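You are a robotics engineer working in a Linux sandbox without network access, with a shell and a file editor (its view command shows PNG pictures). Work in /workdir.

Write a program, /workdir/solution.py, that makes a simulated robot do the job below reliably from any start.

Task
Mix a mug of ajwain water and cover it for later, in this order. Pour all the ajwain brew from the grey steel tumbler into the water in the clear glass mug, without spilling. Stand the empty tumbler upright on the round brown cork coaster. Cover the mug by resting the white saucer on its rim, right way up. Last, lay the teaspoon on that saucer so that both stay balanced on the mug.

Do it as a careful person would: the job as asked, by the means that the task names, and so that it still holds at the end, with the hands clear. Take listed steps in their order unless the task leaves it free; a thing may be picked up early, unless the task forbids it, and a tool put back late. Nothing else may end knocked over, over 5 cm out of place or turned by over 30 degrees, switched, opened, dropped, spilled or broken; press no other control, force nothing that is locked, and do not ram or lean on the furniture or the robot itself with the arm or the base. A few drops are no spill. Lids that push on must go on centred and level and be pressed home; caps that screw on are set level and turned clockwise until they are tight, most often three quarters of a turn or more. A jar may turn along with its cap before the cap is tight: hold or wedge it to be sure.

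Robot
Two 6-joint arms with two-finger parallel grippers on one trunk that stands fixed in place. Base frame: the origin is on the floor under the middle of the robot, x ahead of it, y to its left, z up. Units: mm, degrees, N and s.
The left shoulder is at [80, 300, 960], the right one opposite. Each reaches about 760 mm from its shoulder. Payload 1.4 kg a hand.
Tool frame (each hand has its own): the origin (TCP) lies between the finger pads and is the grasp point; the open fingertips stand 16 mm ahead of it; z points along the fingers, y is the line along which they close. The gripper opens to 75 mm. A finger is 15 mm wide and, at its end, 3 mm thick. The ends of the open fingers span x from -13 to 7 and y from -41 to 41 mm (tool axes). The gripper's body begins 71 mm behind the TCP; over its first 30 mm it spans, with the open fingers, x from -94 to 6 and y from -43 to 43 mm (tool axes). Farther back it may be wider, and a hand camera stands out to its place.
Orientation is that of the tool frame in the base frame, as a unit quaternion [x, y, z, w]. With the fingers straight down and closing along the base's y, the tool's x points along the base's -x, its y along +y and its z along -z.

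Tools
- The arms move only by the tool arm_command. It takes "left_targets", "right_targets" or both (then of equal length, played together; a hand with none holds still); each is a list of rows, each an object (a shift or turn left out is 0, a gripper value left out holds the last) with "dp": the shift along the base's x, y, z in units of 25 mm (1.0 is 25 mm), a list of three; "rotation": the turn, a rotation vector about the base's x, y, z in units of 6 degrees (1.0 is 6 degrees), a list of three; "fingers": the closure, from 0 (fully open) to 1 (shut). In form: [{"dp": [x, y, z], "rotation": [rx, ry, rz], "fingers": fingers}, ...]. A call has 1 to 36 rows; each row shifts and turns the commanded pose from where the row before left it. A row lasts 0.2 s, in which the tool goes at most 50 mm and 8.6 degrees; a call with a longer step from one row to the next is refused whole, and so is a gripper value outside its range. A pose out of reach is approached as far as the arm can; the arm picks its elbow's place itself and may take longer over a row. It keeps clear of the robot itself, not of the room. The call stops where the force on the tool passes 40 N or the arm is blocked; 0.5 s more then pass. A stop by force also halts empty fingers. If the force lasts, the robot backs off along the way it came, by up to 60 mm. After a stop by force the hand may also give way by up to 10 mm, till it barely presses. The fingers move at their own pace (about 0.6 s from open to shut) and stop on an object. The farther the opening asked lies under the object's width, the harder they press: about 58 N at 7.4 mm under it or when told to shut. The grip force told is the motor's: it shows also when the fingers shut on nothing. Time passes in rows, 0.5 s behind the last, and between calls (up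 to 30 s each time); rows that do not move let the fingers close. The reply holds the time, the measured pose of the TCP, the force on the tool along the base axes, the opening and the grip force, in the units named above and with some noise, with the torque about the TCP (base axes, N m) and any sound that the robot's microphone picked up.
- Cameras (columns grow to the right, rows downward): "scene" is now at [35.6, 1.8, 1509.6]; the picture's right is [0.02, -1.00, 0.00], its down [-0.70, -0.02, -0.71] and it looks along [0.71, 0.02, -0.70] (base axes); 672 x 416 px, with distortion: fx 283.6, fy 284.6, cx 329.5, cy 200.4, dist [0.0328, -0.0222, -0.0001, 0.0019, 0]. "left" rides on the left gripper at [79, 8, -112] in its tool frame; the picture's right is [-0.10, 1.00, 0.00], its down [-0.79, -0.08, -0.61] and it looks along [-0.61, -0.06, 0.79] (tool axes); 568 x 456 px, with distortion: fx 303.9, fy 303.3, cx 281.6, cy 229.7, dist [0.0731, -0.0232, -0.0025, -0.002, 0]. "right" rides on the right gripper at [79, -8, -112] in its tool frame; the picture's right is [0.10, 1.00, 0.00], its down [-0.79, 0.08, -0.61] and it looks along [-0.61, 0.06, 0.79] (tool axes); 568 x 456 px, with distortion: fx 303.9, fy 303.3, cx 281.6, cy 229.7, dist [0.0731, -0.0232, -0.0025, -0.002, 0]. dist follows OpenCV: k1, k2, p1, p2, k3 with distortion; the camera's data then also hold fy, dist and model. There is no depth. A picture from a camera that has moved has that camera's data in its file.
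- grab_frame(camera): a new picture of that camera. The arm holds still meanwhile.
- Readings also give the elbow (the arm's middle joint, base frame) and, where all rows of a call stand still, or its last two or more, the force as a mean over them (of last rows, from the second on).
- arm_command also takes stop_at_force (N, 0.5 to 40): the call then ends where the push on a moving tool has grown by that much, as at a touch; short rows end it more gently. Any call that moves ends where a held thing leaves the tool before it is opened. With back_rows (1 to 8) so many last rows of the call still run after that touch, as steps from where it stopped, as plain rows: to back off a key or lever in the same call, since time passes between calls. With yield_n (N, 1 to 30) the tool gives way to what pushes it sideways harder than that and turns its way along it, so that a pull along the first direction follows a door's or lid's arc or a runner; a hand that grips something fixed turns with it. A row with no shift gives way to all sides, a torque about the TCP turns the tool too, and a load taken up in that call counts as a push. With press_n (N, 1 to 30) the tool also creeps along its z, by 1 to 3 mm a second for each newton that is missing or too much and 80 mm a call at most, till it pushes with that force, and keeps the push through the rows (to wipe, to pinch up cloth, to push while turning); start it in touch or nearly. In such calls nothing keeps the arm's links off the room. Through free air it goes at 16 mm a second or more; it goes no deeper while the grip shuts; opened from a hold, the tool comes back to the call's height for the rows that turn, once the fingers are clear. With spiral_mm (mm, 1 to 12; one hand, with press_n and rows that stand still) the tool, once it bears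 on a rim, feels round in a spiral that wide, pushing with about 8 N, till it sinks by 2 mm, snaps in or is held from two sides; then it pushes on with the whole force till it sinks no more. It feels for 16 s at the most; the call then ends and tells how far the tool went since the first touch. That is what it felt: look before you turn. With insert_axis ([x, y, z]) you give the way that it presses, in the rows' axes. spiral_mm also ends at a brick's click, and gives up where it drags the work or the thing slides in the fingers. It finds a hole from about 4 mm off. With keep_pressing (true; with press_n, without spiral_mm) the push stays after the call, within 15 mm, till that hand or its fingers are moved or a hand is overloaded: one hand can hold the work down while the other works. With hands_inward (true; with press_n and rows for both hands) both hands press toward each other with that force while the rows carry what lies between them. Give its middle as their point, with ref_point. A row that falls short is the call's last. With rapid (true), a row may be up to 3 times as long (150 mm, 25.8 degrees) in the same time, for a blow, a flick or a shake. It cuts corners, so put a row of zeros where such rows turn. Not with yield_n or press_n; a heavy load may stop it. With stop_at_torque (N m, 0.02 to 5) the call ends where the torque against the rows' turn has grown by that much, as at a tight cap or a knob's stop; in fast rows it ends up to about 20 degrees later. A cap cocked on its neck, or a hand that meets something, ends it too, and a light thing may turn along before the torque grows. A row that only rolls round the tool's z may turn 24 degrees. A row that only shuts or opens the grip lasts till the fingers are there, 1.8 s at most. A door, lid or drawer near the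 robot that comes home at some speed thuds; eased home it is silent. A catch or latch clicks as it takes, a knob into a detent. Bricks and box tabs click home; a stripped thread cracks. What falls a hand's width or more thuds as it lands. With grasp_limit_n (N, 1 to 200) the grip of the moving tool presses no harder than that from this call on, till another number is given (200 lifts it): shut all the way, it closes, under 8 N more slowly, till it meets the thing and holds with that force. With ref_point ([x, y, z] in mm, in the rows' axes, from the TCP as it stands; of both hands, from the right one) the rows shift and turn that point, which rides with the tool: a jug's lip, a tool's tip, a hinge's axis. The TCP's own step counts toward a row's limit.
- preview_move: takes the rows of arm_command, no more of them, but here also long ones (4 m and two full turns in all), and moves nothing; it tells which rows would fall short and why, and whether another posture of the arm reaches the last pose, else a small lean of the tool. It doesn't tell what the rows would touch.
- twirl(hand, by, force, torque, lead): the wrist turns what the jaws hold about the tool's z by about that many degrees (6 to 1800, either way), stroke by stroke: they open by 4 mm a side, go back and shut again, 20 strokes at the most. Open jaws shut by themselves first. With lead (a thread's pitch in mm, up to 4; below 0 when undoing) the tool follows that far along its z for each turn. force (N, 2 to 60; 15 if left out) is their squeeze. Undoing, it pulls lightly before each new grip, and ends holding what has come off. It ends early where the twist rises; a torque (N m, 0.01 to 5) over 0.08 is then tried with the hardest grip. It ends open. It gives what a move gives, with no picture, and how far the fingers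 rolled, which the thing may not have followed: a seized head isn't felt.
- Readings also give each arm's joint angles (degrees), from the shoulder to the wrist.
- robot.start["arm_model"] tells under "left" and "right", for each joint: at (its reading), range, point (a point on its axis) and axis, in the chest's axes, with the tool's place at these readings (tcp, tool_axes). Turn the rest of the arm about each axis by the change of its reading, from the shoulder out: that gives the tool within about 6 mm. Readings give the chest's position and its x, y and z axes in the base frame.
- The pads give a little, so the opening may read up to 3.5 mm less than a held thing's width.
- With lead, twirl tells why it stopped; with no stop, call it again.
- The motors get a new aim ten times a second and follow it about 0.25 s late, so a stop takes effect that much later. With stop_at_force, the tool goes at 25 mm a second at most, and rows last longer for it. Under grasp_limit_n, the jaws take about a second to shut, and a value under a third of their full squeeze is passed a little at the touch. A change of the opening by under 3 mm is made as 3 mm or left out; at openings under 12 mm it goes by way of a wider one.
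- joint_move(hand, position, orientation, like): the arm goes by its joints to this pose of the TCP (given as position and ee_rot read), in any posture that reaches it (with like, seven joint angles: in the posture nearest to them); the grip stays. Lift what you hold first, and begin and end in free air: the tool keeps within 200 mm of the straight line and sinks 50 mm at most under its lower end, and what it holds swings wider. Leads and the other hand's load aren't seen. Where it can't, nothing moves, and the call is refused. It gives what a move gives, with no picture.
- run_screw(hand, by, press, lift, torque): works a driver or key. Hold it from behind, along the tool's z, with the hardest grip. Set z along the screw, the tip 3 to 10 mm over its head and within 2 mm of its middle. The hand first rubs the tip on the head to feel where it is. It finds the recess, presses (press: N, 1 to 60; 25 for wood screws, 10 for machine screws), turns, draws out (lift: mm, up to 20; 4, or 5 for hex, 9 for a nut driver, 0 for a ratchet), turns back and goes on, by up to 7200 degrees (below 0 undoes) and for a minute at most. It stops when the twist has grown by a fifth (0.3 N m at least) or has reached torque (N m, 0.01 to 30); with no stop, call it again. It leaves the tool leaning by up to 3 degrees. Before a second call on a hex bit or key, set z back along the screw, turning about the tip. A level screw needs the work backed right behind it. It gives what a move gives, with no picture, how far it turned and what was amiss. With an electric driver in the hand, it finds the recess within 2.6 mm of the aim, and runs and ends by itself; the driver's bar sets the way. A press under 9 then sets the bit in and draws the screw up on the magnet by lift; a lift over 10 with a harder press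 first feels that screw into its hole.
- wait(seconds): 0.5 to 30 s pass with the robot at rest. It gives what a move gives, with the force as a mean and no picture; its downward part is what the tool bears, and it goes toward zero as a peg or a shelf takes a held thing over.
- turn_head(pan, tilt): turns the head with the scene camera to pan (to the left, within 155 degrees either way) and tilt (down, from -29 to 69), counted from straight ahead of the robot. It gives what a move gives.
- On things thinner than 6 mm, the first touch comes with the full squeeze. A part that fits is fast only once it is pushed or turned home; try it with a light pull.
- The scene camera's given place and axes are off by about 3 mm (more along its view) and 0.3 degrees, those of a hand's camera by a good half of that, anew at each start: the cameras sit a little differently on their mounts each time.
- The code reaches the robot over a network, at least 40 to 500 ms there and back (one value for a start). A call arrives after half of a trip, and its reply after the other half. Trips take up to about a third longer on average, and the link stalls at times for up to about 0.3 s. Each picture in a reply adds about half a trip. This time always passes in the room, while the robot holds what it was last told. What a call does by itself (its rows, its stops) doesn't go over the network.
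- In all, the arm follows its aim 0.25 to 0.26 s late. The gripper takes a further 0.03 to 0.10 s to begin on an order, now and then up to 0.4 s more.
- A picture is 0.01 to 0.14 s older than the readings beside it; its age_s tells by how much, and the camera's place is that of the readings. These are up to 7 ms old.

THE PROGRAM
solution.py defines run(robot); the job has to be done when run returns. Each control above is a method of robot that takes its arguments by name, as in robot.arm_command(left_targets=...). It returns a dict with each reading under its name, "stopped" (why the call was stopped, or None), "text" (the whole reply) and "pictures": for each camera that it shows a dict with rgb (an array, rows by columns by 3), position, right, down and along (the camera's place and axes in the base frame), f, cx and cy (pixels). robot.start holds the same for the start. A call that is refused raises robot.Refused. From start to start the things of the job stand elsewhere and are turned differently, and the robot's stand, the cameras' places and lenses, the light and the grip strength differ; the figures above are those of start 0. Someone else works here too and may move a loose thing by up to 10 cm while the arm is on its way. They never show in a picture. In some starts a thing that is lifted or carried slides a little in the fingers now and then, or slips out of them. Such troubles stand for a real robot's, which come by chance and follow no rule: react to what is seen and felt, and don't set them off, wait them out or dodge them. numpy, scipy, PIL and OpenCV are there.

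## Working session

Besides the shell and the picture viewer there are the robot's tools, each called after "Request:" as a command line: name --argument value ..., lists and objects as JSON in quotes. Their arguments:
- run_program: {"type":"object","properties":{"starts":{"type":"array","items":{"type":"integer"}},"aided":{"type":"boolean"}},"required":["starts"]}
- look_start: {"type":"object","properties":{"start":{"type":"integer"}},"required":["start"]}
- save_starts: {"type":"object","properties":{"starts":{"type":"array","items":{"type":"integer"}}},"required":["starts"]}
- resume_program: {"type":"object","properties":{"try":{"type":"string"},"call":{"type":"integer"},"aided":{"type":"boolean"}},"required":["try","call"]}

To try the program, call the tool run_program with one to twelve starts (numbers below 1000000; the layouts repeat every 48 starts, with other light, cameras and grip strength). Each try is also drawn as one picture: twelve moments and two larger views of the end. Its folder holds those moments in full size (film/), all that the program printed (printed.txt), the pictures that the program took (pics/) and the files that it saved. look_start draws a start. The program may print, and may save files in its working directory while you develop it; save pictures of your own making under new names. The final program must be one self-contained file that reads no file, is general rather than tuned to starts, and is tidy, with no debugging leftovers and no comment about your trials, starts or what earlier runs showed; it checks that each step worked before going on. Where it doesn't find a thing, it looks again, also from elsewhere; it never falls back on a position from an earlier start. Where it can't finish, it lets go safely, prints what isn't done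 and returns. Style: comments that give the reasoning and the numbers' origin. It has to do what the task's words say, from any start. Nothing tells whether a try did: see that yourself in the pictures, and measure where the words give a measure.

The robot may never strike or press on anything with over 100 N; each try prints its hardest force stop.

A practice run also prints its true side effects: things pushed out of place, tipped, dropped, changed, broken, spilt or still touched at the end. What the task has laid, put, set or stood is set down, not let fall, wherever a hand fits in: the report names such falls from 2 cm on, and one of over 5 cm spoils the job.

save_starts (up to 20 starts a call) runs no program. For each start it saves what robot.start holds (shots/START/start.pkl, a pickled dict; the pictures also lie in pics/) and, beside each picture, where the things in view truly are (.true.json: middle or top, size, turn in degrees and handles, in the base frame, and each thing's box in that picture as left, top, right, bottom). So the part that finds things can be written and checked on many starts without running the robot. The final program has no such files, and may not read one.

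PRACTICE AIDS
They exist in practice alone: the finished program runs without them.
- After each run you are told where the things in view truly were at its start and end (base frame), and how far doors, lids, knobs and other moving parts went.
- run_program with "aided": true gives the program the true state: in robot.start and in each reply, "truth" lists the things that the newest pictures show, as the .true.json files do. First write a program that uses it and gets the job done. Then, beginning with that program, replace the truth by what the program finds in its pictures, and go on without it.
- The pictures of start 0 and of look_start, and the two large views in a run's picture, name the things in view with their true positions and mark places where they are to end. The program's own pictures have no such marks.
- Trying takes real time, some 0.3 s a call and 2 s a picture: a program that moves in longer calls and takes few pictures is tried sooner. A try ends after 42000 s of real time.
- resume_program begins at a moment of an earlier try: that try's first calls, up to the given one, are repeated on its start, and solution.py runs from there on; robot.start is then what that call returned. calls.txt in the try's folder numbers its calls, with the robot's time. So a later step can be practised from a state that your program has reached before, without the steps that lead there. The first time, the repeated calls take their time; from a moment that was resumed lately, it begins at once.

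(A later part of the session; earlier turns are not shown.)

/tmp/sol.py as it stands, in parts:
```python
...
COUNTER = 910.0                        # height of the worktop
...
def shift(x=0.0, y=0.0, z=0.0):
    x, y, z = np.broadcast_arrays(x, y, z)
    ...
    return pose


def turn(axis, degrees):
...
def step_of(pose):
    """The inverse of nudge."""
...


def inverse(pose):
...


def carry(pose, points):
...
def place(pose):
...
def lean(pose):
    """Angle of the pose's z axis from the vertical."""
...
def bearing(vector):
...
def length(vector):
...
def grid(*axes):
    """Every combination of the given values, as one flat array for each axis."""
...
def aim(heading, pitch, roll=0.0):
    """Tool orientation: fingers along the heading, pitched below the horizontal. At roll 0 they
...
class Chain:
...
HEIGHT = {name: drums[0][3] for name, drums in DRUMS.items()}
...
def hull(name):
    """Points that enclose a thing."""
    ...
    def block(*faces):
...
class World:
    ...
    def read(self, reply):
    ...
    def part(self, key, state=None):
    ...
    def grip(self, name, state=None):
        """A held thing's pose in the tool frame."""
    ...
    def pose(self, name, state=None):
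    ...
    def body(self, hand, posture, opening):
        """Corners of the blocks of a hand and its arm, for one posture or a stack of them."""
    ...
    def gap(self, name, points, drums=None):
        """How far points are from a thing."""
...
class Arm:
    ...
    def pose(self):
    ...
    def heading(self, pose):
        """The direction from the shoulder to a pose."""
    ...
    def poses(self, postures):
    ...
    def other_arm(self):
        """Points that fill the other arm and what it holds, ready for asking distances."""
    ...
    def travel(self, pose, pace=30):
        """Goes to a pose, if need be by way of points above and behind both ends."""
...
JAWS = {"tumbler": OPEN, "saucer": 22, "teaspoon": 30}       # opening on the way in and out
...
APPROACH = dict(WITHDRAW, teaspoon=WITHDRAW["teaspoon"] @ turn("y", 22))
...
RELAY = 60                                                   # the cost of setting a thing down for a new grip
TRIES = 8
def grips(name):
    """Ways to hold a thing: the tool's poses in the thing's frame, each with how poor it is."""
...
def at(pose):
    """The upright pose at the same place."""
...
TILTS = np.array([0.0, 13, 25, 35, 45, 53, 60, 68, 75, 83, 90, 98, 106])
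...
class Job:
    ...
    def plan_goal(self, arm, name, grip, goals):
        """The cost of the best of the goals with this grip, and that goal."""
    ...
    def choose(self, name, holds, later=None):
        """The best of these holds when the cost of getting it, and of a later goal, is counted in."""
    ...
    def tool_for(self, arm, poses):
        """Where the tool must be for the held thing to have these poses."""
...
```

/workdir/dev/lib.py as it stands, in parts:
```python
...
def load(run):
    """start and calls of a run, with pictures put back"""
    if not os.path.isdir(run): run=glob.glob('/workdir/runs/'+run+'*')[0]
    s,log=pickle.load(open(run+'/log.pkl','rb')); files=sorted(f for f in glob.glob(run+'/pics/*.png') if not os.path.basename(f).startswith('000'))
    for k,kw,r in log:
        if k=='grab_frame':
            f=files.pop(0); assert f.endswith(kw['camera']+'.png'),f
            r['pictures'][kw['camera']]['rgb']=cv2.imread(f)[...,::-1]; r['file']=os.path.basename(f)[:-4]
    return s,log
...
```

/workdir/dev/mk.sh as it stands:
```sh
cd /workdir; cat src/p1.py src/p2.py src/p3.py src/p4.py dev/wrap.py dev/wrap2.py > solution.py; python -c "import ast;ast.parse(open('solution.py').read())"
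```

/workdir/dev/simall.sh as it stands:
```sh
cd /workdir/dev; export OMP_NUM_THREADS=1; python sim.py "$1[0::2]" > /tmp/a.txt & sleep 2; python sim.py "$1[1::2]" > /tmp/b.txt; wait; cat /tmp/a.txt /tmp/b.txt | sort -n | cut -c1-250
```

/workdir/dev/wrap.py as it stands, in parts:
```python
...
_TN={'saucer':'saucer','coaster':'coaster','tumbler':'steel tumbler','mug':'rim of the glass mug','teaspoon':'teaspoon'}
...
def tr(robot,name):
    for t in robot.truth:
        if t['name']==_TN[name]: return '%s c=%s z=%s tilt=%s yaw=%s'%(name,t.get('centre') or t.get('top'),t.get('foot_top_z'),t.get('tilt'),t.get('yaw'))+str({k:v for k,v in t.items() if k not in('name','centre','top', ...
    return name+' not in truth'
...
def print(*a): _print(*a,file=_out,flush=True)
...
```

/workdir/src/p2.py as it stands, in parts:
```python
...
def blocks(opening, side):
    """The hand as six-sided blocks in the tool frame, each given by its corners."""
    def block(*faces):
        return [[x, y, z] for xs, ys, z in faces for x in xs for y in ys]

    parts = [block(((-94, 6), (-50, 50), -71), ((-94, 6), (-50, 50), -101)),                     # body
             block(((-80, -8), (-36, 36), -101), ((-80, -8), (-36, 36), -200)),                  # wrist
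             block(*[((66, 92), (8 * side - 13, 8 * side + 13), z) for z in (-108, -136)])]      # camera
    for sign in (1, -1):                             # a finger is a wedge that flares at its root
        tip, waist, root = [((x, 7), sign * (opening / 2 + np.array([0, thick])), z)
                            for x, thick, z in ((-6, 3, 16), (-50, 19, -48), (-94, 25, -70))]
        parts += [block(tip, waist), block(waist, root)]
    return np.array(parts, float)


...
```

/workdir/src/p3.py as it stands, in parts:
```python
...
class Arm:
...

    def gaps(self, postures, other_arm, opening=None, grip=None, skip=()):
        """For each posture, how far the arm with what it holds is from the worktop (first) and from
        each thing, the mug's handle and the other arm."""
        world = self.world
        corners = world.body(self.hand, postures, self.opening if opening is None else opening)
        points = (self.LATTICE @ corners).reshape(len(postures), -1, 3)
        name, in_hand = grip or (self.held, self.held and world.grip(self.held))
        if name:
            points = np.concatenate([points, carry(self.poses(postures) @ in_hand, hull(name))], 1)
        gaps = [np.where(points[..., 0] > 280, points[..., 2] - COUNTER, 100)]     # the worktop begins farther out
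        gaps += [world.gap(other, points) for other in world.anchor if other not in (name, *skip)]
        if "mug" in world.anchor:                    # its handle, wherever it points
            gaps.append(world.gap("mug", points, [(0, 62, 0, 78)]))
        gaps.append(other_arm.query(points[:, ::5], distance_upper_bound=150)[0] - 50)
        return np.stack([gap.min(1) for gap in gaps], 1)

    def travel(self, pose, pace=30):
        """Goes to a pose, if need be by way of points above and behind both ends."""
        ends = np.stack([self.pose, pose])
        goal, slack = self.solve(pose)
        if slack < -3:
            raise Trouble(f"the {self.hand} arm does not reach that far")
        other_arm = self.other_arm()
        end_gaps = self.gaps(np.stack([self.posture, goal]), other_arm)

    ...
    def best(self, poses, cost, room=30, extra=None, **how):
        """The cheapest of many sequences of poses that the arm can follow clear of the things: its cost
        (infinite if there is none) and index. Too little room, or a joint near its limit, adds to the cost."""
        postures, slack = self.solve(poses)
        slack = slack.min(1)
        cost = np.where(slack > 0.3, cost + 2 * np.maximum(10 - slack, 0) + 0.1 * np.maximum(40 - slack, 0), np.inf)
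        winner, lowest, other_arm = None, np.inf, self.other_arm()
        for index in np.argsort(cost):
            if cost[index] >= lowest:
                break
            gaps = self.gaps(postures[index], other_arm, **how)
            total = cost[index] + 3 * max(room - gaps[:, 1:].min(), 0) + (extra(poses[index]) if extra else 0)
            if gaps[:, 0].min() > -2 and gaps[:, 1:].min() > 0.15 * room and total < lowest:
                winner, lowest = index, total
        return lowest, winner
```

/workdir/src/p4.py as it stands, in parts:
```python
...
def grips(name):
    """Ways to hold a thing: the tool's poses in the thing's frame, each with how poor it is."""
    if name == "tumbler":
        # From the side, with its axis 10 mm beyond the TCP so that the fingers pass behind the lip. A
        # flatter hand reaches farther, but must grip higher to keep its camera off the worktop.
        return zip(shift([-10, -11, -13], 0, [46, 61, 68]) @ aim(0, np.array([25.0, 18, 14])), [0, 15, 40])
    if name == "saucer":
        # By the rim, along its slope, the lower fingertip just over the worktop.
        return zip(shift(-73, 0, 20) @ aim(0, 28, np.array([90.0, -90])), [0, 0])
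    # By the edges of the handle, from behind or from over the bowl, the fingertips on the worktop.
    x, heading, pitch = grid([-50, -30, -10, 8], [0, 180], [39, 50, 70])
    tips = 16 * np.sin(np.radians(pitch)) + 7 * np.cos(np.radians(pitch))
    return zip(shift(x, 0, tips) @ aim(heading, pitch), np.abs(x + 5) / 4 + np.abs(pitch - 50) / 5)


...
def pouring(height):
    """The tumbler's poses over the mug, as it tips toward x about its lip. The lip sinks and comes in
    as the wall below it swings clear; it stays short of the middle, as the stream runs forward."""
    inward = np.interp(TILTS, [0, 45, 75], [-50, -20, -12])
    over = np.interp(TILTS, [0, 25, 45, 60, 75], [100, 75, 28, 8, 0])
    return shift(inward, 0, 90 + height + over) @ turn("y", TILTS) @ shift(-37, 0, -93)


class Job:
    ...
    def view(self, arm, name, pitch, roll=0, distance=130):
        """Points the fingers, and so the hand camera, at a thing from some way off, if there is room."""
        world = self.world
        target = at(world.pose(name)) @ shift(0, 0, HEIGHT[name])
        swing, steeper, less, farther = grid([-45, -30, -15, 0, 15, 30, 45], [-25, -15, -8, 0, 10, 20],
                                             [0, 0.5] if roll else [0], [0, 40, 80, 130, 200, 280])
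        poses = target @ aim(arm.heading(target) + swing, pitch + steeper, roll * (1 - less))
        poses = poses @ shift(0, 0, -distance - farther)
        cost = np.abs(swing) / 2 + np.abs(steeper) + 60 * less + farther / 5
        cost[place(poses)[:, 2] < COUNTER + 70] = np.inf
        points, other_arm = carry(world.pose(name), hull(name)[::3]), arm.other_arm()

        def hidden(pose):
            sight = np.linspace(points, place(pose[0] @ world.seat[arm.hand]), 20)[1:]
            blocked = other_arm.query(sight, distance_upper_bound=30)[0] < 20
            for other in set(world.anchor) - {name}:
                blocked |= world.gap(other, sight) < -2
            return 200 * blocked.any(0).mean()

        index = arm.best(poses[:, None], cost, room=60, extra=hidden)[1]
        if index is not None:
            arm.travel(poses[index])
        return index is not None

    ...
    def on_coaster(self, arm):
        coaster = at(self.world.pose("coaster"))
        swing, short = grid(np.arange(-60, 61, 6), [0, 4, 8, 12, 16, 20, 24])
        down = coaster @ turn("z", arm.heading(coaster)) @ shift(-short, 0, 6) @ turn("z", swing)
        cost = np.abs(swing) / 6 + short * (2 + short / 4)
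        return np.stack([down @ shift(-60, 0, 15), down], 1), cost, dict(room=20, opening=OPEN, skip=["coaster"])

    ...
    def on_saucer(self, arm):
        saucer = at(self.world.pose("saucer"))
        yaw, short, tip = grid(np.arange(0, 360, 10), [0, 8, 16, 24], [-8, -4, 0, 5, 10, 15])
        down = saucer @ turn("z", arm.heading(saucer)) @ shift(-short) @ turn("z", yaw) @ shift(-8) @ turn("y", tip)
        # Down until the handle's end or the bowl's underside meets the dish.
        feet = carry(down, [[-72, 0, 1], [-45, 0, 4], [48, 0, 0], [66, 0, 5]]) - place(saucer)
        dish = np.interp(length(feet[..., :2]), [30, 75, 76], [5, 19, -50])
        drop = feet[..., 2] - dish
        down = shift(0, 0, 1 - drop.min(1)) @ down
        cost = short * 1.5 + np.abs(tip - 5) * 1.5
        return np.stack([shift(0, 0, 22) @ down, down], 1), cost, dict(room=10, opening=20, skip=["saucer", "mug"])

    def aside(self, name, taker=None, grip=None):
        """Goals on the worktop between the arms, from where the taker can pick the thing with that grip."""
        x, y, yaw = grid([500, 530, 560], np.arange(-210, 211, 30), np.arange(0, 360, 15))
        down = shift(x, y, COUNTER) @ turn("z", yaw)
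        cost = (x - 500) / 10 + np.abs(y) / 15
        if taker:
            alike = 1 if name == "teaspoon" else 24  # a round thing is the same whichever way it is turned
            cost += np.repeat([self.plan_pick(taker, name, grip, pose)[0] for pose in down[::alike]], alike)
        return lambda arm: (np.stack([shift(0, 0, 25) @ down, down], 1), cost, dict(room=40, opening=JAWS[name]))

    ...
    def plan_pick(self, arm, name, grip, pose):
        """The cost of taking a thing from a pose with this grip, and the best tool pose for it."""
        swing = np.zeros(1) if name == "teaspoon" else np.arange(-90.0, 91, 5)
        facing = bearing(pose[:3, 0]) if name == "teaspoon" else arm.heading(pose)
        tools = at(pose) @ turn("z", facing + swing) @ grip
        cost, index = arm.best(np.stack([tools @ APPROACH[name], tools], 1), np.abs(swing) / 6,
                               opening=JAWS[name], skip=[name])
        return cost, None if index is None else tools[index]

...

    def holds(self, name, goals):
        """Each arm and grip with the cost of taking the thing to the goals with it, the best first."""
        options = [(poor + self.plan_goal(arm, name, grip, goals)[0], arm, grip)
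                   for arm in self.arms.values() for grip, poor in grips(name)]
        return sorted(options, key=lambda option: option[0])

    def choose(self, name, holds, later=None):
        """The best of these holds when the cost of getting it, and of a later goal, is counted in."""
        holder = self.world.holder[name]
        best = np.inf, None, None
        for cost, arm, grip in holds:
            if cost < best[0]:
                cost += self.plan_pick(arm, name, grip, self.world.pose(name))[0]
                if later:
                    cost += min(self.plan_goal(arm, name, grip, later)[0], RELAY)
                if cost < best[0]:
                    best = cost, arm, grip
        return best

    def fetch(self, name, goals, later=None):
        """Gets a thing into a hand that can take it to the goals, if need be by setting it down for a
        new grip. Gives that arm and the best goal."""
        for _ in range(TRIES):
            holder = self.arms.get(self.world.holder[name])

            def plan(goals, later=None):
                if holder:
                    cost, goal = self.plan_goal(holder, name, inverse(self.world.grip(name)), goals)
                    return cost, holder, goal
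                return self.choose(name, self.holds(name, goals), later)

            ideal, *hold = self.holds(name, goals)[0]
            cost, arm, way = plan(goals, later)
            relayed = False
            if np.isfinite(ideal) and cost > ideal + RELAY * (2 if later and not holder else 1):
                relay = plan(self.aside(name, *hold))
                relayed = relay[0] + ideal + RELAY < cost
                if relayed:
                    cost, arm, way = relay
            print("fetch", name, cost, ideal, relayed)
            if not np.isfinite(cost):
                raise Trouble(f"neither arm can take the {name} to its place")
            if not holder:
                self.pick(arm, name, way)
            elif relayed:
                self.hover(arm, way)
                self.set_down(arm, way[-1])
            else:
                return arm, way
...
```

View /workdir/dev/t.png

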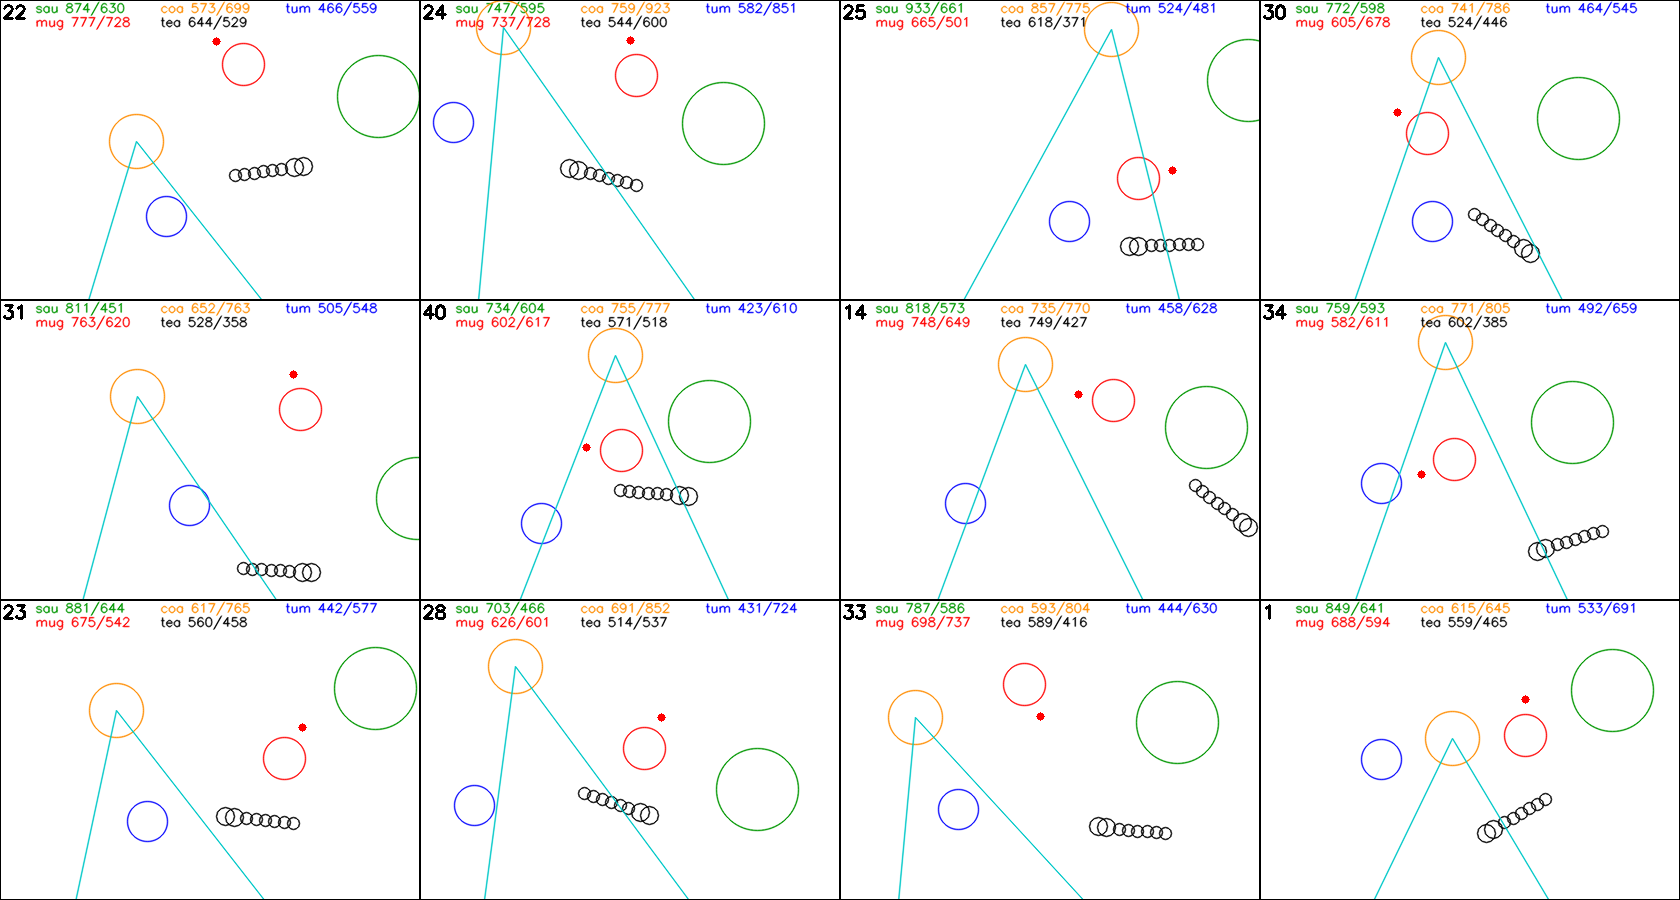

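```bash
cd /workdir; cat > dev/ed.py <<'E'
def sub(f,a,b):
    f='/workdir/src/p%d.py'%f; s=open(f).read(); assert s.count(a)==1,(f,a,s.count(a)); open(f,'w').write(s.replace(a,b))
def cut(f,a,b,new):
    f='/workdir/src/p%d.py'%f; s=open(f).read(); assert s.count(a)==1,(f,a,s.count(a)); i=s.index(a); j=s.index(b,i) if b else len(s); open(f,'w').write(s[:i]+new+s[j:])
E
cd dev; python - <<'E'
from ed import *
sub(2,"block(*[((66, 92), (8 * side - 13, 8 * side + 13), z) for z in (-108, -136)])]      # camera","block(*[((0, 92), (8 * side - 13, 8 * side + 13), z) for z in (-108, -136)])]       # camera")
cut(3,"    def gaps(","    def travel(",'''    def gaps(self, postures, other_arm=None, opening=None, grip=None, skip=()):
        """For each posture, how far the arm with what it holds is from the worktop (first), from where
        the mug's handle may be (second), and from each thing and the other arm."""
        world = self.world
        corners = world.body(self.hand, postures, self.opening if opening is None else opening)
        points = (self.LATTICE @ corners).reshape(len(postures), -1, 3)
        name, in_hand = grip or (self.held, self.held and world.grip(self.held))
        if name:
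            points = np.concatenate([points, carry(self.poses(postures) @ in_hand, hull(name))], 1)
        far = np.full(points.shape[:2], 100.0)
        gaps = [np.where(points[..., 0] > 280, points[..., 2] - COUNTER, far),     # the worktop begins farther out
                world.gap("mug", points, [(0, 62, 0, 78)]) if "mug" in world.anchor else far,
                other_arm.query(points[:, ::5], distance_upper_bound=150)[0] - 50 if other_arm else far]
        gaps += [world.gap(other, points) for other in world.anchor if other not in (name, *skip)]
        return np.stack([gap.min(1) for gap in gaps], 1)

''')
sub(3,"        winner, lowest, other_arm = None, np.inf, self.other_arm()\n","        winner, lowest = None, np.inf\n")
sub(3,"self.gaps(postures[index], other_arm, **how)","self.gaps(postures[index], **how)")
sub(3,"gaps[:, 1:].min() > 0.15 * room","gaps[:, 2:].min() > 0.15 * room")
sub(4,"room=60, extra=hidden)","room=60, extra=hidden, other_arm=other_arm)")
sub(4,'''    inward = np.interp(TILTS, [0, 45, 75], [-50, -20, -12])
    over = np.interp(TILTS, [0, 25, 45, 60, 75], [100, 75, 28, 8, 0])''','''    inward = np.interp(TILTS, [0, 25, 45, 53, 75], [-85, -58, -28, -19, -12])
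    over = np.interp(TILTS, [45, 60, 75], [20, 8, 0])''')
sub(4,'''shift([-10, -11, -13], 0, [46, 61, 68]) @ aim(0, np.array([25.0, 18, 14])), [0, 15, 40])''','''shift([-10, -11, -13, -13], 0, [46, 61, 68, 68]) @ aim(0, np.array([25.0, 18, 14, 20])),
                   [0, 15, 40, 40])''')
cut(4,"        swing, short = grid(np.arange(-60, 61, 6)","        return np.stack([down @ shift(-60",'''        swing, short, back = grid(np.arange(-60, 61, 4), [0, 4, 8, 12, 16, 20, 24], [0, 3, 6, 9, 12])
        down = coaster @ turn("z", arm.heading(coaster)) @ shift(-short, 0, 6) @ turn("z", swing)
        down = down @ shift(-26) @ turn("y", -back) @ shift(26)
        cost = np.abs(swing) / 6 + short * (1.5 + short / 8) + back * (2 + back / 4)
''')
sub(4,"np.stack([down @ shift(-60, 0, 15), down], 1)","np.stack([shift(0, 0, 15) @ down @ shift(-60), down], 1)")
cut(4,'''        swing = np.zeros(1) if name''','''        cost, index = arm.best(np.stack([tools @ APPROACH''','''        if name == "teaspoon":                       # the closing fingers turn it their way
            swing = np.arange(-30.0, 31, 10)
            tools = at(pose) @ turn("z", bearing(pose[:3, 0])) @ at(grip) @ turn("z", swing) @ inverse(at(grip)) @ grip
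            cost = np.abs(swing) * 1.5
        else:
            swing = np.arange(-90.0, 91, 5)
            tools, cost = at(pose) @ turn("z", arm.heading(pose) + swing) @ grip, np.abs(swing) / 6
''')
sub(4,'''tools], 1), np.abs(swing) / 6,
                               opening=JAWS[name], skip=[name])''','''tools], 1), cost, opening=JAWS[name], skip=[name])''')
sub(4,'''        holder = self.world.holder[name]
        best = np''','''        best = np''')
E
sh simall.sh "[22,24,25,30,31,40,14,34,23,28,33,1,0,6,19,46,47,13]"
```

```text
0 12s 201 27 tum:L1 11 0 4 sau:R0 1 9 tea:R21 3
1 9s 213 20 tum:R0 13 6 2 sau:R0 1 38 tea:R15 2
6 8s 205 48 tum:R1 11 21 2 sau:R1 1 17 tea:R21 9
13 10s 203 32 tum:R1 11 4 2 sau:R0 1 49 tea:R21 31
14 14s 243 74 tum:R0 14 0r 18 tum:L1 3 8 sau:R0 1 17 tea:R21 10
19 12s 215 28 tum:L1 12 0 2 sau:R1 1 37 tea:R0 22
22 7s 179 60 tum:R2 21 0 2 sau:R1 1 inf FAIL Trouble('neither arm can take the teaspoon to its place') @put_on>bring>fetch
23 12s 211 18 tum:L0 17 0 2 sau:R0 1 101 tea:R0 0
24 8s 182 87 tum:L2 35 11 2 sau:R1 1 inf FAIL Trouble('neither arm can take the teaspoon to its place') @put_on>bring>fetch
25 15s 229 73 tum:R0 13 0r 109 tum:R2 69 2 sau:R0 1 11 tea:R6 0
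28 9s 219 15 tum:L0 13 1 2 sau:L0 1 63 tea:L0 2
30 59s 241 73 tum:L0 13 10r 243 tum:R2 203 2 sau:R0 1 34 tea:R21 28
31 8s 199 63 tum:R1 11 33 3 sau:R1 1 9 tea:R21 2
33 9s 204 27 tum:L1 11 0 2 sau:R0 1 85 tea:R0 70
34 19s 235 73 tum:L0 13 10r 110 tum:L2 69 4 sau:R0 1 22 tea:R15 3
40 47s 241 73 tum:R0 13 11r 100 tum:L1 84 2 sau:R0 1 86 tea:R21 2
46 14s 191 56 tum:R1 11 30 2 sau:R0 1 4 tea:R13 1
47 12s 207 27 tum:L1 11 0 2 sau:R1 1 36 tea:R0 21
```

```bash
cd /workdir/dev; python - <<'E'
from ed import *
cut(4,"        yaw, short, tip = grid(","    def aside(",'''        yaw, short, along, tip = grid(np.arange(0, 360, 10), [0, 8, 16], [-8, -20, -32, -44], [-8, -4, 0, 4, 8, 14])
        heading = turn("z", arm.heading(saucer))
        down = heading @ shift(-short) @ turn("z", yaw) @ shift(along) @ turn("y", tip)
        # Down until handle or bowl meets the dish. The other end then has a little way to fall.
        x = np.arange(-72, 70, 4)
        underside = carry(down, place(shift(x, 0, np.interp(x, [-72, -45, 5, 48, 70], [1, 3, 11, 0, 6]))))
        over = underside[..., 2] - np.interp(length(underside[..., :2]), [30, 75, 76], [5, 19, -50])
        down = saucer @ shift(0, 0, 1 - over.min(1)) @ down
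        fall = over[:, x > 25].min(1) - over.min(1) + (over[:, x < 0].min(1) - over.min(1)) / 2
        cost = 1.5 * short + np.abs(along + 14) / 2 + 1.5 * fall
        start = saucer @ heading @ shift(-15, 0, 22) @ inverse(saucer @ heading) @ down
        return np.stack([start, down], 1), cost, dict(room=10, opening=20, skip=["saucer", "mug"])

''')
sub(4,"grid([-50, -30, -10, 8], [0, 180], [39, 50, 70])","grid([-55, -32, -10, 8], [0, 180], [39, 50, 70])")
cut(4,"        for _ in range(TRIES):\n            holder =","            if not np.isfinite(cost):",'''        for _ in range(TRIES):
            holder, holds = self.arms.get(self.world.holder[name]), self.holds(name, goals)
            ideal = holds[0][0]
            cost, arm, way = self.plan_held(holder, goals) if holder else self.choose(name, holds, later)
            relayed = False
            if ideal + RELAY * (2 if later and not holder else 1) < cost:
                aside = self.aside(name, *holds[0][1:])
                relay = self.plan_held(holder, aside) if holder else self.choose(name, self.holds(name, aside))
                relayed = relay[0] + ideal + RELAY < cost
                if relayed:
                    cost, arm, way = relay
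            print("fetch", name, cost, ideal, relayed)
''')
sub(4,"    def holds(self",'''    def plan_held(self, arm, goals):
        cost, goal = self.plan_goal(arm, arm.held, inverse(self.world.grip(arm.held)), goals)
        return cost, arm, goal

    def holds(self''')
E
cat > wrap2.py <<'E'
def _note(arm, what, name=None, tool=None):
    job=_J[0]; r=job.robot; w=job.world; name=name or arm.held or _J[1]
    if r.truth: r.grab_frame(camera=arm.hand)
    e=''
    if tool is not None:
        e=step_of(arm.pose@inverse(tool)); e[:3]=place(arm.pose)-place(tool); e='err %s'%e
    est=''
    if name in w.anchor: P=w.pose(name); est='%s %.0f'%(place(P@shift(0,0,HEIGHT[name]/2)),lean(P))+(' yaw %.0f'%bearing(P[:3,0]) if name=='teaspoon' else '')
    print('%4d #%d %-7s %s %s w %.1f | est %s | %s'%(r.clock,len(r.log),what,arm.hand[0],e,arm.opening,est,tr(r,name) if r.truth and name else ''))
_J=[None,None]
def _wrap(cls,name,after=None,before=None):
    f=getattr(cls,name)
    def g(self,*a,**k):
        if before: before(self,*a,**k)
        out=f(self,*a,**k)
        if after: after(self,*a,**k)
        return out
    setattr(cls,name,g)
_wrap(Job,'__init__',lambda s,r: _J.__setitem__(0,s))
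def _pk0(s,arm,name,grip):
    _J[1]=name; print('PICK',name,arm.hand,np.argmin([abs(g-grip).sum() for g,_ in grips(name)]))
_wrap(Job,'pick',before=_pk0)
_wrap(Arm,'fingers',lambda s,o,**k: (o==0 or s.world.anchor and _J[1] and length(place(s.pose)-place(s.world.pose(_J[1])))<110) and _note(s,'jaws%d'%o))
_wrap(Arm,'line',lambda s,p,*a: _J[1] and _note(s,'line',None,p))
_wrap(Arm,'settle',lambda s,p,w=0: w<3 and _note(s,'settle',None,p))
_wrap(Job,'set_down',before=lambda s,arm,p: print('SET',arm.held,place(p),'lean %.0f'%lean(p),'pitch %.0f'%(lean(s.tool_for(arm,p))-90)))
_look=Job.look
def _look2(self,camera,sought=()):
    w=self.world; q={}; chk=w.check; fnd=w.find
    def check(p,n):
        w.last=None; r=chk(p,n)
        if r is not None and n not in q: q[n]='%s%s%s'%(n[:3],'+' if r else '-',('%.2f/%.0f'%w.last) if w.last and (not r or w.last[1]>12 or w.last[0]<.75) else '')
        return r
    def find(p,n):
        q.setdefault(n,''); b=n in w.anchor and place(w.pose(n)); r=fnd(p,n); q[n]+=' find-%s%s'%(n[:3],('=%s'%(place(w.pose(n))-b)[:2] if b is not False else '!') if r else '?'); return r
    w.check=check; w.find=find
    try: out=_look(self,camera,sought)
    finally: del w.check, w.find
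    o='     #%d %-5s %s'%(len(self.robot.log),camera,' '.join(q.values()))
    for n in w.anchor:
        if w.holder[n]==camera and out[n]: o+=' d%s'%w.part(n)
    last=self.__dict__.setdefault('_t',{})
    for t in self.robot.truth:
        n=[n for n in _TN if _TN[n]==t['name']]
        if not n: continue
        c=np.array(t.get('centre') or t['top'])
        if n[0] in last and length(c-last[n[0]])>2 and not w.holder.get(n[0]): o+=' MOVED %s %s'%(n[0],c-last[n[0]])
        last[n[0]]=c
        if w.holder.get(n[0]): del last[n[0]]
    print(o); return out
Job.look=_look2
E
sed -i "s/return '%s c=%s z=%s tilt=%s yaw=%s'%(name,t.get('centre') or t.get('top'),t.get('foot_top_z'),t.get('tilt'),t.get('yaw'))/return 'true %s tilt %s yaw %s'%(np.array(t.get('centre') or t.get('top')).astype(int),t.get('tilt'),t.get('yaw'))/" wrap.py
sh simall.sh "[22,24,33,0]"; sh mk.sh
```

```text
0 12s 201 27 tum:L1 11 0 4 sau:R0 1 12 tea:R21 6
22 12s 179 60 tum:R2 21 0 2 sau:R1 1 inf FAIL Trouble('neither arm can take the teaspoon to its place') @put_on>bring>fetch
24 11s 182 87 tum:L2 35 11 2 sau:R1 1 inf FAIL Trouble('neither arm can take the teaspoon to its place') @put_on>bring>fetch
33 9s 203 27 tum:L1 11 0 2 sau:R0 1 54 tea:R0 37
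```

Request:
run_program --starts '[0,2,3]' --aided true

```text
start 0: the program ran to its end; ended at 527 s after 168 calls; force stops 0; side effects: steel tumbler is still touched; picture: runs/012_start0/film.png
truly, at the start (base frame, mm): steel tumbler middle [496.0, 105.0, 957.0], turned -104.0 degrees; glass mug middle [638.0, -82.0, 955.0], turned 169.0 degrees; coaster middle [643.0, 210.0, 913.0], turned -127.0 degrees; saucer middle [598.0, -252.0, 920.0], turned -147.0 degrees; rim of the glass mug top [653.0, -85.0, 1000.0], turned -23.0 degrees; teaspoon middle [401.0, -230.0, 918.0], turned 153.0 degrees; kitchen scale tare button middle [628.0, 409.0, 929.0], slid to -0.0 (shut 0.0, open 2.0)
truly, at the end (base frame, mm): steel tumbler middle [376.0, 442.0, 1077.0], turned -43.0 degrees; glass mug middle [638.0, -82.0, 955.0], turned 169.0 degrees; coaster middle [643.0, 210.0, 913.0], turned -127.0 degrees; saucer middle [598.0, -252.0, 920.0], turned -147.0 degrees; rim of the glass mug top [653.0, -85.0, 1000.0], turned -23.0 degrees; teaspoon middle [401.0, -230.0, 918.0], turned 153.0 degrees; kitchen scale tare button middle [628.0, 409.0, 929.0], slid to -0.0 (shut 0.0, open 2.0); kitchen scale middle [710.0, 470.0, 919.0], turned -86.0 degrees; top drawer middle [572.0, 590.0, 779.0], slid to 0.0 (shut 0.0, open 475.0); mortar middle [690.0, 710.0, 955.0], turned -90.0 degrees
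truly, parts that move: kitchen scale tare button slides from 0 (shut) to 2 (open) mm: -0 at the start, -0 to -0 on the way, -0 at the end; grinder dial turns from 0 (shut) to 144 (open) degrees: 0 at the start, 0 to 0 on the way, 0 at the end; kettle switch turns from 0 (shut) to 14 (open) degrees: 0 at the start, 0 to 0 on the way, 0 at the end; top drawer slides from 0 (shut) to 475 (open) mm: 0 at the start, 0 to 0 on the way, 0 at the end; kettle lid turns from 0 (shut) to 82 (open) degrees: -0 at the start, -0 to -0 on the way, -0 at the end
~~^^^^^^^^^^^^^^^^^^^^^^^^^^^^^^^^^^^^^^^^^^^^^^^^^^
  File "solution.py", line 1124, in bring
    raise Trouble(f"the {base} is never where it was")
<run_path>.Trouble: the mug is never where it was

start 2: the program ran to its end; ended at 468 s after 162 calls; force stops 0; side effects: steel tumbler is still touched; picture: runs/012_start2/film.png
truly, at the start (base frame, mm): steel tumbler middle [456.0, 103.0, 957.0], turned -33.0 degrees; glass mug middle [614.0, 52.0, 955.0], turned 166.0 degrees; coaster middle [687.0, 206.0, 913.0], turned -61.0 degrees; saucer middle [633.0, -233.0, 920.0], turned 139.0 degrees; rim of the glass mug top [629.0, 48.0, 1000.0], turned -26.0 degrees; teaspoon middle [377.0, -146.0, 918.0], turned -58.0 degrees; narrow unit drawer middle [574.0, -610.0, 781.0], slid to 0.0 (shut 0.0, open 475.0)
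truly, at the end (base frame, mm): steel tumbler middle [368.0, 449.0, 1092.0], turned 34.0 degrees; glass mug middle [614.0, 52.0, 955.0], turned 166.0 degrees; coaster middle [687.0, 206.0, 913.0], turned -61.0 degrees; saucer middle [633.0, -233.0, 920.0], turned 139.0 degrees; rim of the glass mug top [629.0, 48.0, 1000.0], turned -26.0 degrees; teaspoon middle [377.0, -146.0, 918.0], turned -58.0 degrees; kitchen scale tare button middle [628.0, 509.0, 929.0], slid to -0.0 (shut 0.0, open 2.0); kitchen scale middle [710.0, 570.0, 919.0], turned -86.0 degrees
truly, parts that move: narrow unit drawer slides from 0 (shut) to 475 (open) mm: 0 at the start, 0 to 0 on the way, 0 at the end; kitchen scale tare button slides from 0 (shut) to 2 (open) mm: -0 at the start, -0 to -0 on the way, -0 at the end; grinder dial turns from 0 (shut) to 144 (open) degrees: 0 at the start, 0 to 0 on the way, 0 at the end; kettle switch turns from 0 (shut) to 14 (open) degrees: 0 at the start, 0 to 0 on the way, 0 at the end; kettle lid turns from 0 (shut) to 82 (open) degrees: -0 at the start, -0 to -0 on the way, -0 at the end; top drawer slides from 0 (shut) to 475 (open) mm: 0 at the start, 0 to 0 on the way, 0 at the end
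~~^^^^^^^^^^^^^^^^^^^^^^^^^^^^^^^^^^^^^^^^^^^^^^^^^^
  File "solution.py", line 1124, in bring
    raise Trouble(f"the {base} is never where it was")
<run_path>.Trouble: the mug is never where it was

start 3: the program ran to its end; ended at 161 s after 55 calls; force stops 0; side effects: steel tumbler is still touched; picture: runs/012_start3/film.png
truly, at the start (base frame, mm): steel tumbler middle [408.0, 154.0, 957.0], turned -113.0 degrees; glass mug middle [680.0, 27.0, 955.0], turned 13.0 degrees; coaster middle [606.0, 144.0, 913.0], turned 85.0 degrees; saucer middle [595.0, -201.0, 920.0], turned -140.0 degrees; rim of the glass mug top [665.0, 24.0, 1000.0], turned -179.0 degrees; teaspoon middle [395.0, -204.0, 918.0], turned 5.0 degrees; kitchen scale tare button middle [628.0, 409.0, 929.0], slid to -0.0 (shut 0.0, open 2.0)
truly, at the end (base frame, mm): steel tumbler middle [583.0, -61.0, 1002.0], turned -115.0 degrees; glass mug middle [680.0, 27.0, 955.0], turned 13.0 degrees; coaster middle [606.0, 144.0, 913.0], turned 85.0 degrees; saucer middle [595.0, -201.0, 920.0], turned -140.0 degrees; rim of the glass mug top [665.0, 24.0, 1000.0], turned -179.0 degrees; teaspoon middle [395.0, -204.0, 918.0], turned 5.0 degrees; kettle switch middle [843.0, 2.0, 948.0], turned to 0.0 degrees (shut 0.0, open 14.0); grinder dial middle [802.0, 181.0, 982.0], turned to 0.0 degrees (shut 0.0, open 144.0); kettle middle [931.0, 8.0, 1014.0], turned -98.0 degrees; kettle base middle [936.0, 39.0, 921.0], turned -98.0 degrees; kettle lid middle [935.0, 35.0, 1105.0], turned to -0.0 degrees (shut 0.0, open 82.0); black dish middle [918.0, -224.0, 917.0], turned -99.0 degrees; mixer grinder middle [879.0, 218.0, 988.0], turned -65.0 degrees; grinder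 jar middle [869.0, 239.0, 1109.0], turned 115.0 degrees; grinder jar lid middle [879.0, 218.0, 1172.0], turned 115.0 degrees; seed bowl middle [918.0, -342.0, 929.0], turned -90.0 degrees
truly, parts that move: kitchen scale tare button slides from 0 (shut) to 2 (open) mm: -0 at the start, -0 to -0 on the way, -0 at the end; grinder dial turns from 0 (shut) to 144 (open) degrees: 0 at the start, 0 to 0 on the way, 0 at the end; kettle switch turns from 0 (shut) to 14 (open) degrees: 0 at the start, 0 to 0 on the way, 0 at the end; kettle lid turns from 0 (shut) to 82 (open) degrees: -0 at the start, -0 to -0 on the way, -0 at the end
~~~~^^^^^^^^^^^^^^^^^^^^
  File "solution.py", line 1063, in fetch
    raise Trouble(f"neither arm can take the {name} to its place")
<run_path>.Trouble: neither arm can take the tumbler to its place
```

```bash
cd /workdir; head -52 runs/012_start0/dev.txt | cut -c1-200; echo; head -42 runs/012_start3/dev.txt | cut -c1-200
```

```text
     #3 scene  find-sau!  find-coa!  find-tum!  find-mug!  find-tea!
     #7 left  sau+
     #9 left  sau+ mug+0.73/5
     #12 left  coa+
     #14 left  sau+ coa+ tum+ mug+
     #16 scene sau+ coa+ tum+ mug+ tea+
     #18 right coa+ tum+0.75/4
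     #20 right sau+ mug+
     #23 right coa+ tum+
     #25 right sau+ mug+
     #27 scene sau+ coa+ tum+ mug+ tea+
fetch tumbler 27.58601515197505 13.76459074302199 False
PICK tumbler left 1
     #30 left  sau+ coa+ tum+ mug+
     #31 scene sau+ tum+ mug+ tea+
     #33 left  sau+ coa+ tum+0.72/3 mug-0.43/6
     #34 scene sau+ coa+ tum+ mug+ tea+
 109 #37 line    l err [ 1.3 -1.8  0.3 -0.2 -0.2 -0.1] w 75.0 | est [491.4 110.2 956.6] 0 | true [496 105 957] tilt 0 yaw -104.0
 118 #44 settle  l err [-1.3 -2.8  0.6  0.  -0.1 -0.4] w 75.0 | est [491.4 110.2 956.6] 0 | true [496 105 957] tilt 0 yaw -104.0
 120 #46 jaws0   l  w 64.1 | est [491.4 110.2 956.6] 0 | true [497 102 957] tilt 1 yaw -102.0
 123 #48 line    l err [ 1.3  0.6  1.4 -0.1 -0.2  0.1] w 64.1 | est [491.3 108.3 988. ] 0 | true [497 101 989] tilt 1 yaw -102.0
     #49 left  sau+ tum+ mug-0.41/9 d[-1.7 -0.1  1.9  0.   1.6  0.1]
fetch tumbler 11.102262132634934 13.732542990552576 False
     #51 left  sau+ tum+ d[-0.4 -0.8  0.   0.6  2.1 -0.7]
     #52 left  sau+ tum+0.73/0  find-mug? d[-0.3 -0.7  0.2  0.6  2.  -0.7]
     #53 scene sau+ coa+ tea+  find-mug?
     #55 right coa+1.00/17  find-mug?
     #57 right  find-mug?
     #62 scene sau+ coa+ mug+ tea+
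fetch tumbler 10.839768209630739 13.669554182161704 False
     #66 left  sau+ tum+ d[-2.  -0.1  1.4  0.1 -0.8  0.1]
     #67 left  sau+ tum+  find-mug? d[-2.  -0.1  1.4  0.  -0.8  0.1]
     #68 scene sau+ coa+ tea+  find-mug?
     #70 right coa+  find-mug?
     #72 right  find-mug?
     #77 scene sau+ coa+ mug+ tea+
fetch tumbler 10.859086626582977 13.622820737943806 False
     #81 left  sau+ tum+ d[ 0.   0.4 -0.1 -0.2  0.7 -0.2]
     #82 left  sau+ tum+  find-mug? d[ 0.   0.4 -0.1 -0.2  0.7 -0.2]
     #83 scene sau+ coa+ tea+  find-mug?
     #85 right coa+  find-mug?
     #87 right  find-mug?
     #92 scene sau+ coa+ mug+ tea+
fetch tumbler 10.84593574080898 13.593241150937784 False
     #96 left  sau+ tum+ d[-0.2 -0.1 -0.1  0.   0.5  0.1]
     #97 left  sau+ tum+  find-mug? d[-0.2 -0.1 -0.2  0.   0.6  0.1]
     #98 scene sau+ coa+ tea+  find-mug?
     #100 right coa+  find-mug?
     #102 right tum+0.69/2  find-mug?
     #107 scene sau+ coa+ mug+ tea+
fetch tumbler 10.850825161284053 13.639227087964388 False
     #111 left  sau+ tum+ d[-0.1 -0.   0.2 -0.  -0.1  0.2]

     #3 scene  find-sau!  find-coa!  find-tum!  find-mug!  find-tea!
     #7 left  sau+
     #9 left  sau+ mug+
     #11 left  coa+ mug+
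     #13 left  sau+ coa+ tum+ mug+
     #15 scene sau+ coa+ tum+ mug+ tea+
     #18 right coa+ tum+ mug+0.71/23
     #20 right mug+
     #23 right tum+
     #25 right sau+ mug+
     #27 scene sau+ coa+ tum+ mug+ tea+
fetch tumbler 17.09335830161382 15.120219413244858 False
PICK tumbler left 0
     #30 left  sau+ coa+ tum+ mug+0.67/1
     #31 scene sau+ coa+ tum+ mug+ tea+
     #33 left  sau+ coa+ tum+
     #34 scene sau+ coa+ tum+ mug+ tea+
 102 #37 line    l err [ 1.2 -0.6 -0.5  0.2 -0.1 -0.2] w 75.1 | est [402.9 153.7 956.3] 0 | true [408 154 957] tilt 0 yaw -113.0
 102 #38 settle  l err [ 1.2 -0.6 -0.5  0.2 -0.1 -0.2] w 75.1 | est [402.9 153.7 956.3] 0 | true [408 154 957] tilt 0 yaw -113.0
 104 #40 jaws0   l  w 64.5 | est [402.9 153.7 956.3] 0 | true [410 154 958] tilt 2 yaw -113.0
 107 #42 line    l err [ 0.8 -0.1  2.5 -0.3 -0.3 -0. ] w 64.5 | est [404.8 153.7 987.1] 0 | true [410 153 990] tilt 2 yaw -114.0
     #43 left  sau+ coa-0.63/4 tum+ d[-2.9  0.1 -1.3 -0.3  1.6  0.6]
fetch tumbler 13.572975947605922 14.569044783790332 False
     #45 left  sau+ tum-0.62/8 mug-0.63/13
     #46 left  sau+ tum+ mug+0.67/12 d[ 0.1 -0.5 -5.8  0.3  5.3 -0.2]
     #47 scene sau+ tea+  find-mug?
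     #55 left  sau+ mug-0.36/0
fetch tumbler inf 0.0 False
Traceback (most recent call last):
  File "solution.py", line 1200, in run
    try: _run(p)
         ~~~~^^^
  File "solution.py", line 1167, in run
    job.put_on("tumbler", job.on_coaster, "coaster")
    ~~~~~~~~~~^^^^^^^^^^^^^^^^^^^^^^^^^^^^^^^^^^^^^^
  File "solution.py", line 1157, in put_on
    arm, goal = self.bring(name, goals, base)
                ~~~~~~~~~~^^^^^^^^^^^^^^^^^^^
  File "solution.py", line 1119, in bring
    arm, goal = self.fetch(name, goals, later)
                ~~~~~~~~~~^^^^^^^^^^^^^^^^^^^^
  File "solution.py", line 1063, in fetch
```

```bash
cd /workdir/runs; ls 012_start3/pics/*.png | xargs -n1 basename | tail -9 | tr '\n' ' '; ls 012_start0/pics/*.png | xargs -n1 basename | sed -n 22,34p | tr '\n' ' '; cat > ../dev/pic.py <<'E'
"""pic.py run ncols scale idx...: pictures by their number in the dev log"""
import sys,glob,pickle,os,subprocess
run=glob.glob('/workdir/runs/'+sys.argv[1]+'*')[0]; s,log=pickle.load(open(run+'/log.pkl','rb'))
files=sorted((f for f in glob.glob(run+'/pics/*.png') if not os.path.basename(f).startswith('000')),key=lambda f:int(os.path.basename(f).split('_')[0]))
m={i+1:files.pop(0) for i,(k,kw,r) in enumerate(log) if k=='grab_frame' and files}
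import cv2,numpy as np
n,sc=int(sys.argv[2]),float(sys.argv[3]); ims=[]
for a in sys.argv[4:]:
    im=cv2.imread(m[int(a)]); im=(255*(im/255)**.75).astype(np.uint8)
    if not m[int(a)].endswith('scene.png'): im=im[::-1,::-1].copy()
    im=cv2.resize(im,None,fx=sc,fy=sc,interpolation=cv2.INTER_CUBIC if sc>1 else cv2.INTER_AREA); cv2.putText(im,'#'+a,(5,18),0,.55,(0,255,255),1); ims.append(im)
h=max(i.shape[0] for i in ims);w=max(i.shape[1] for i in ims)
ims=[cv2.copyMakeBorder(i,0,h-i.shape[0],0,w-i.shape[1],0) for i in ims]
while len(ims)%n: ims.append(np.zeros_like(ims[0]))
cv2.imwrite('/workdir/dev/t.png',np.vstack([np.hstack(ims[i:i+n]) for i in range(0,len(ims),n)]))
E
cd ../dev; python pic.py 012_start0 4 0.6 52 53 55 57; cp t.png t1.png; python pic.py 012_start3 4 0.6 43 45 47 55; python -c "
import cv2,numpy as np
cv2.imwrite('t.png',np.vstack([cv2.imread('t1.png'),cv2.imread('t.png')]))"
```

```text
050_left.png 051_left.png 053_left.png 056_left.png 057_left.png 060_left.png 061_left.png 062_scene.png 074_left.png 065_left.png 066_left.png 069_left.png 070_left.png 071_scene.png 073_right.png 076_right.png 082_scene.png 087_left.png 088_left.png 089_scene.png 091_right.png 094_right.png 
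```

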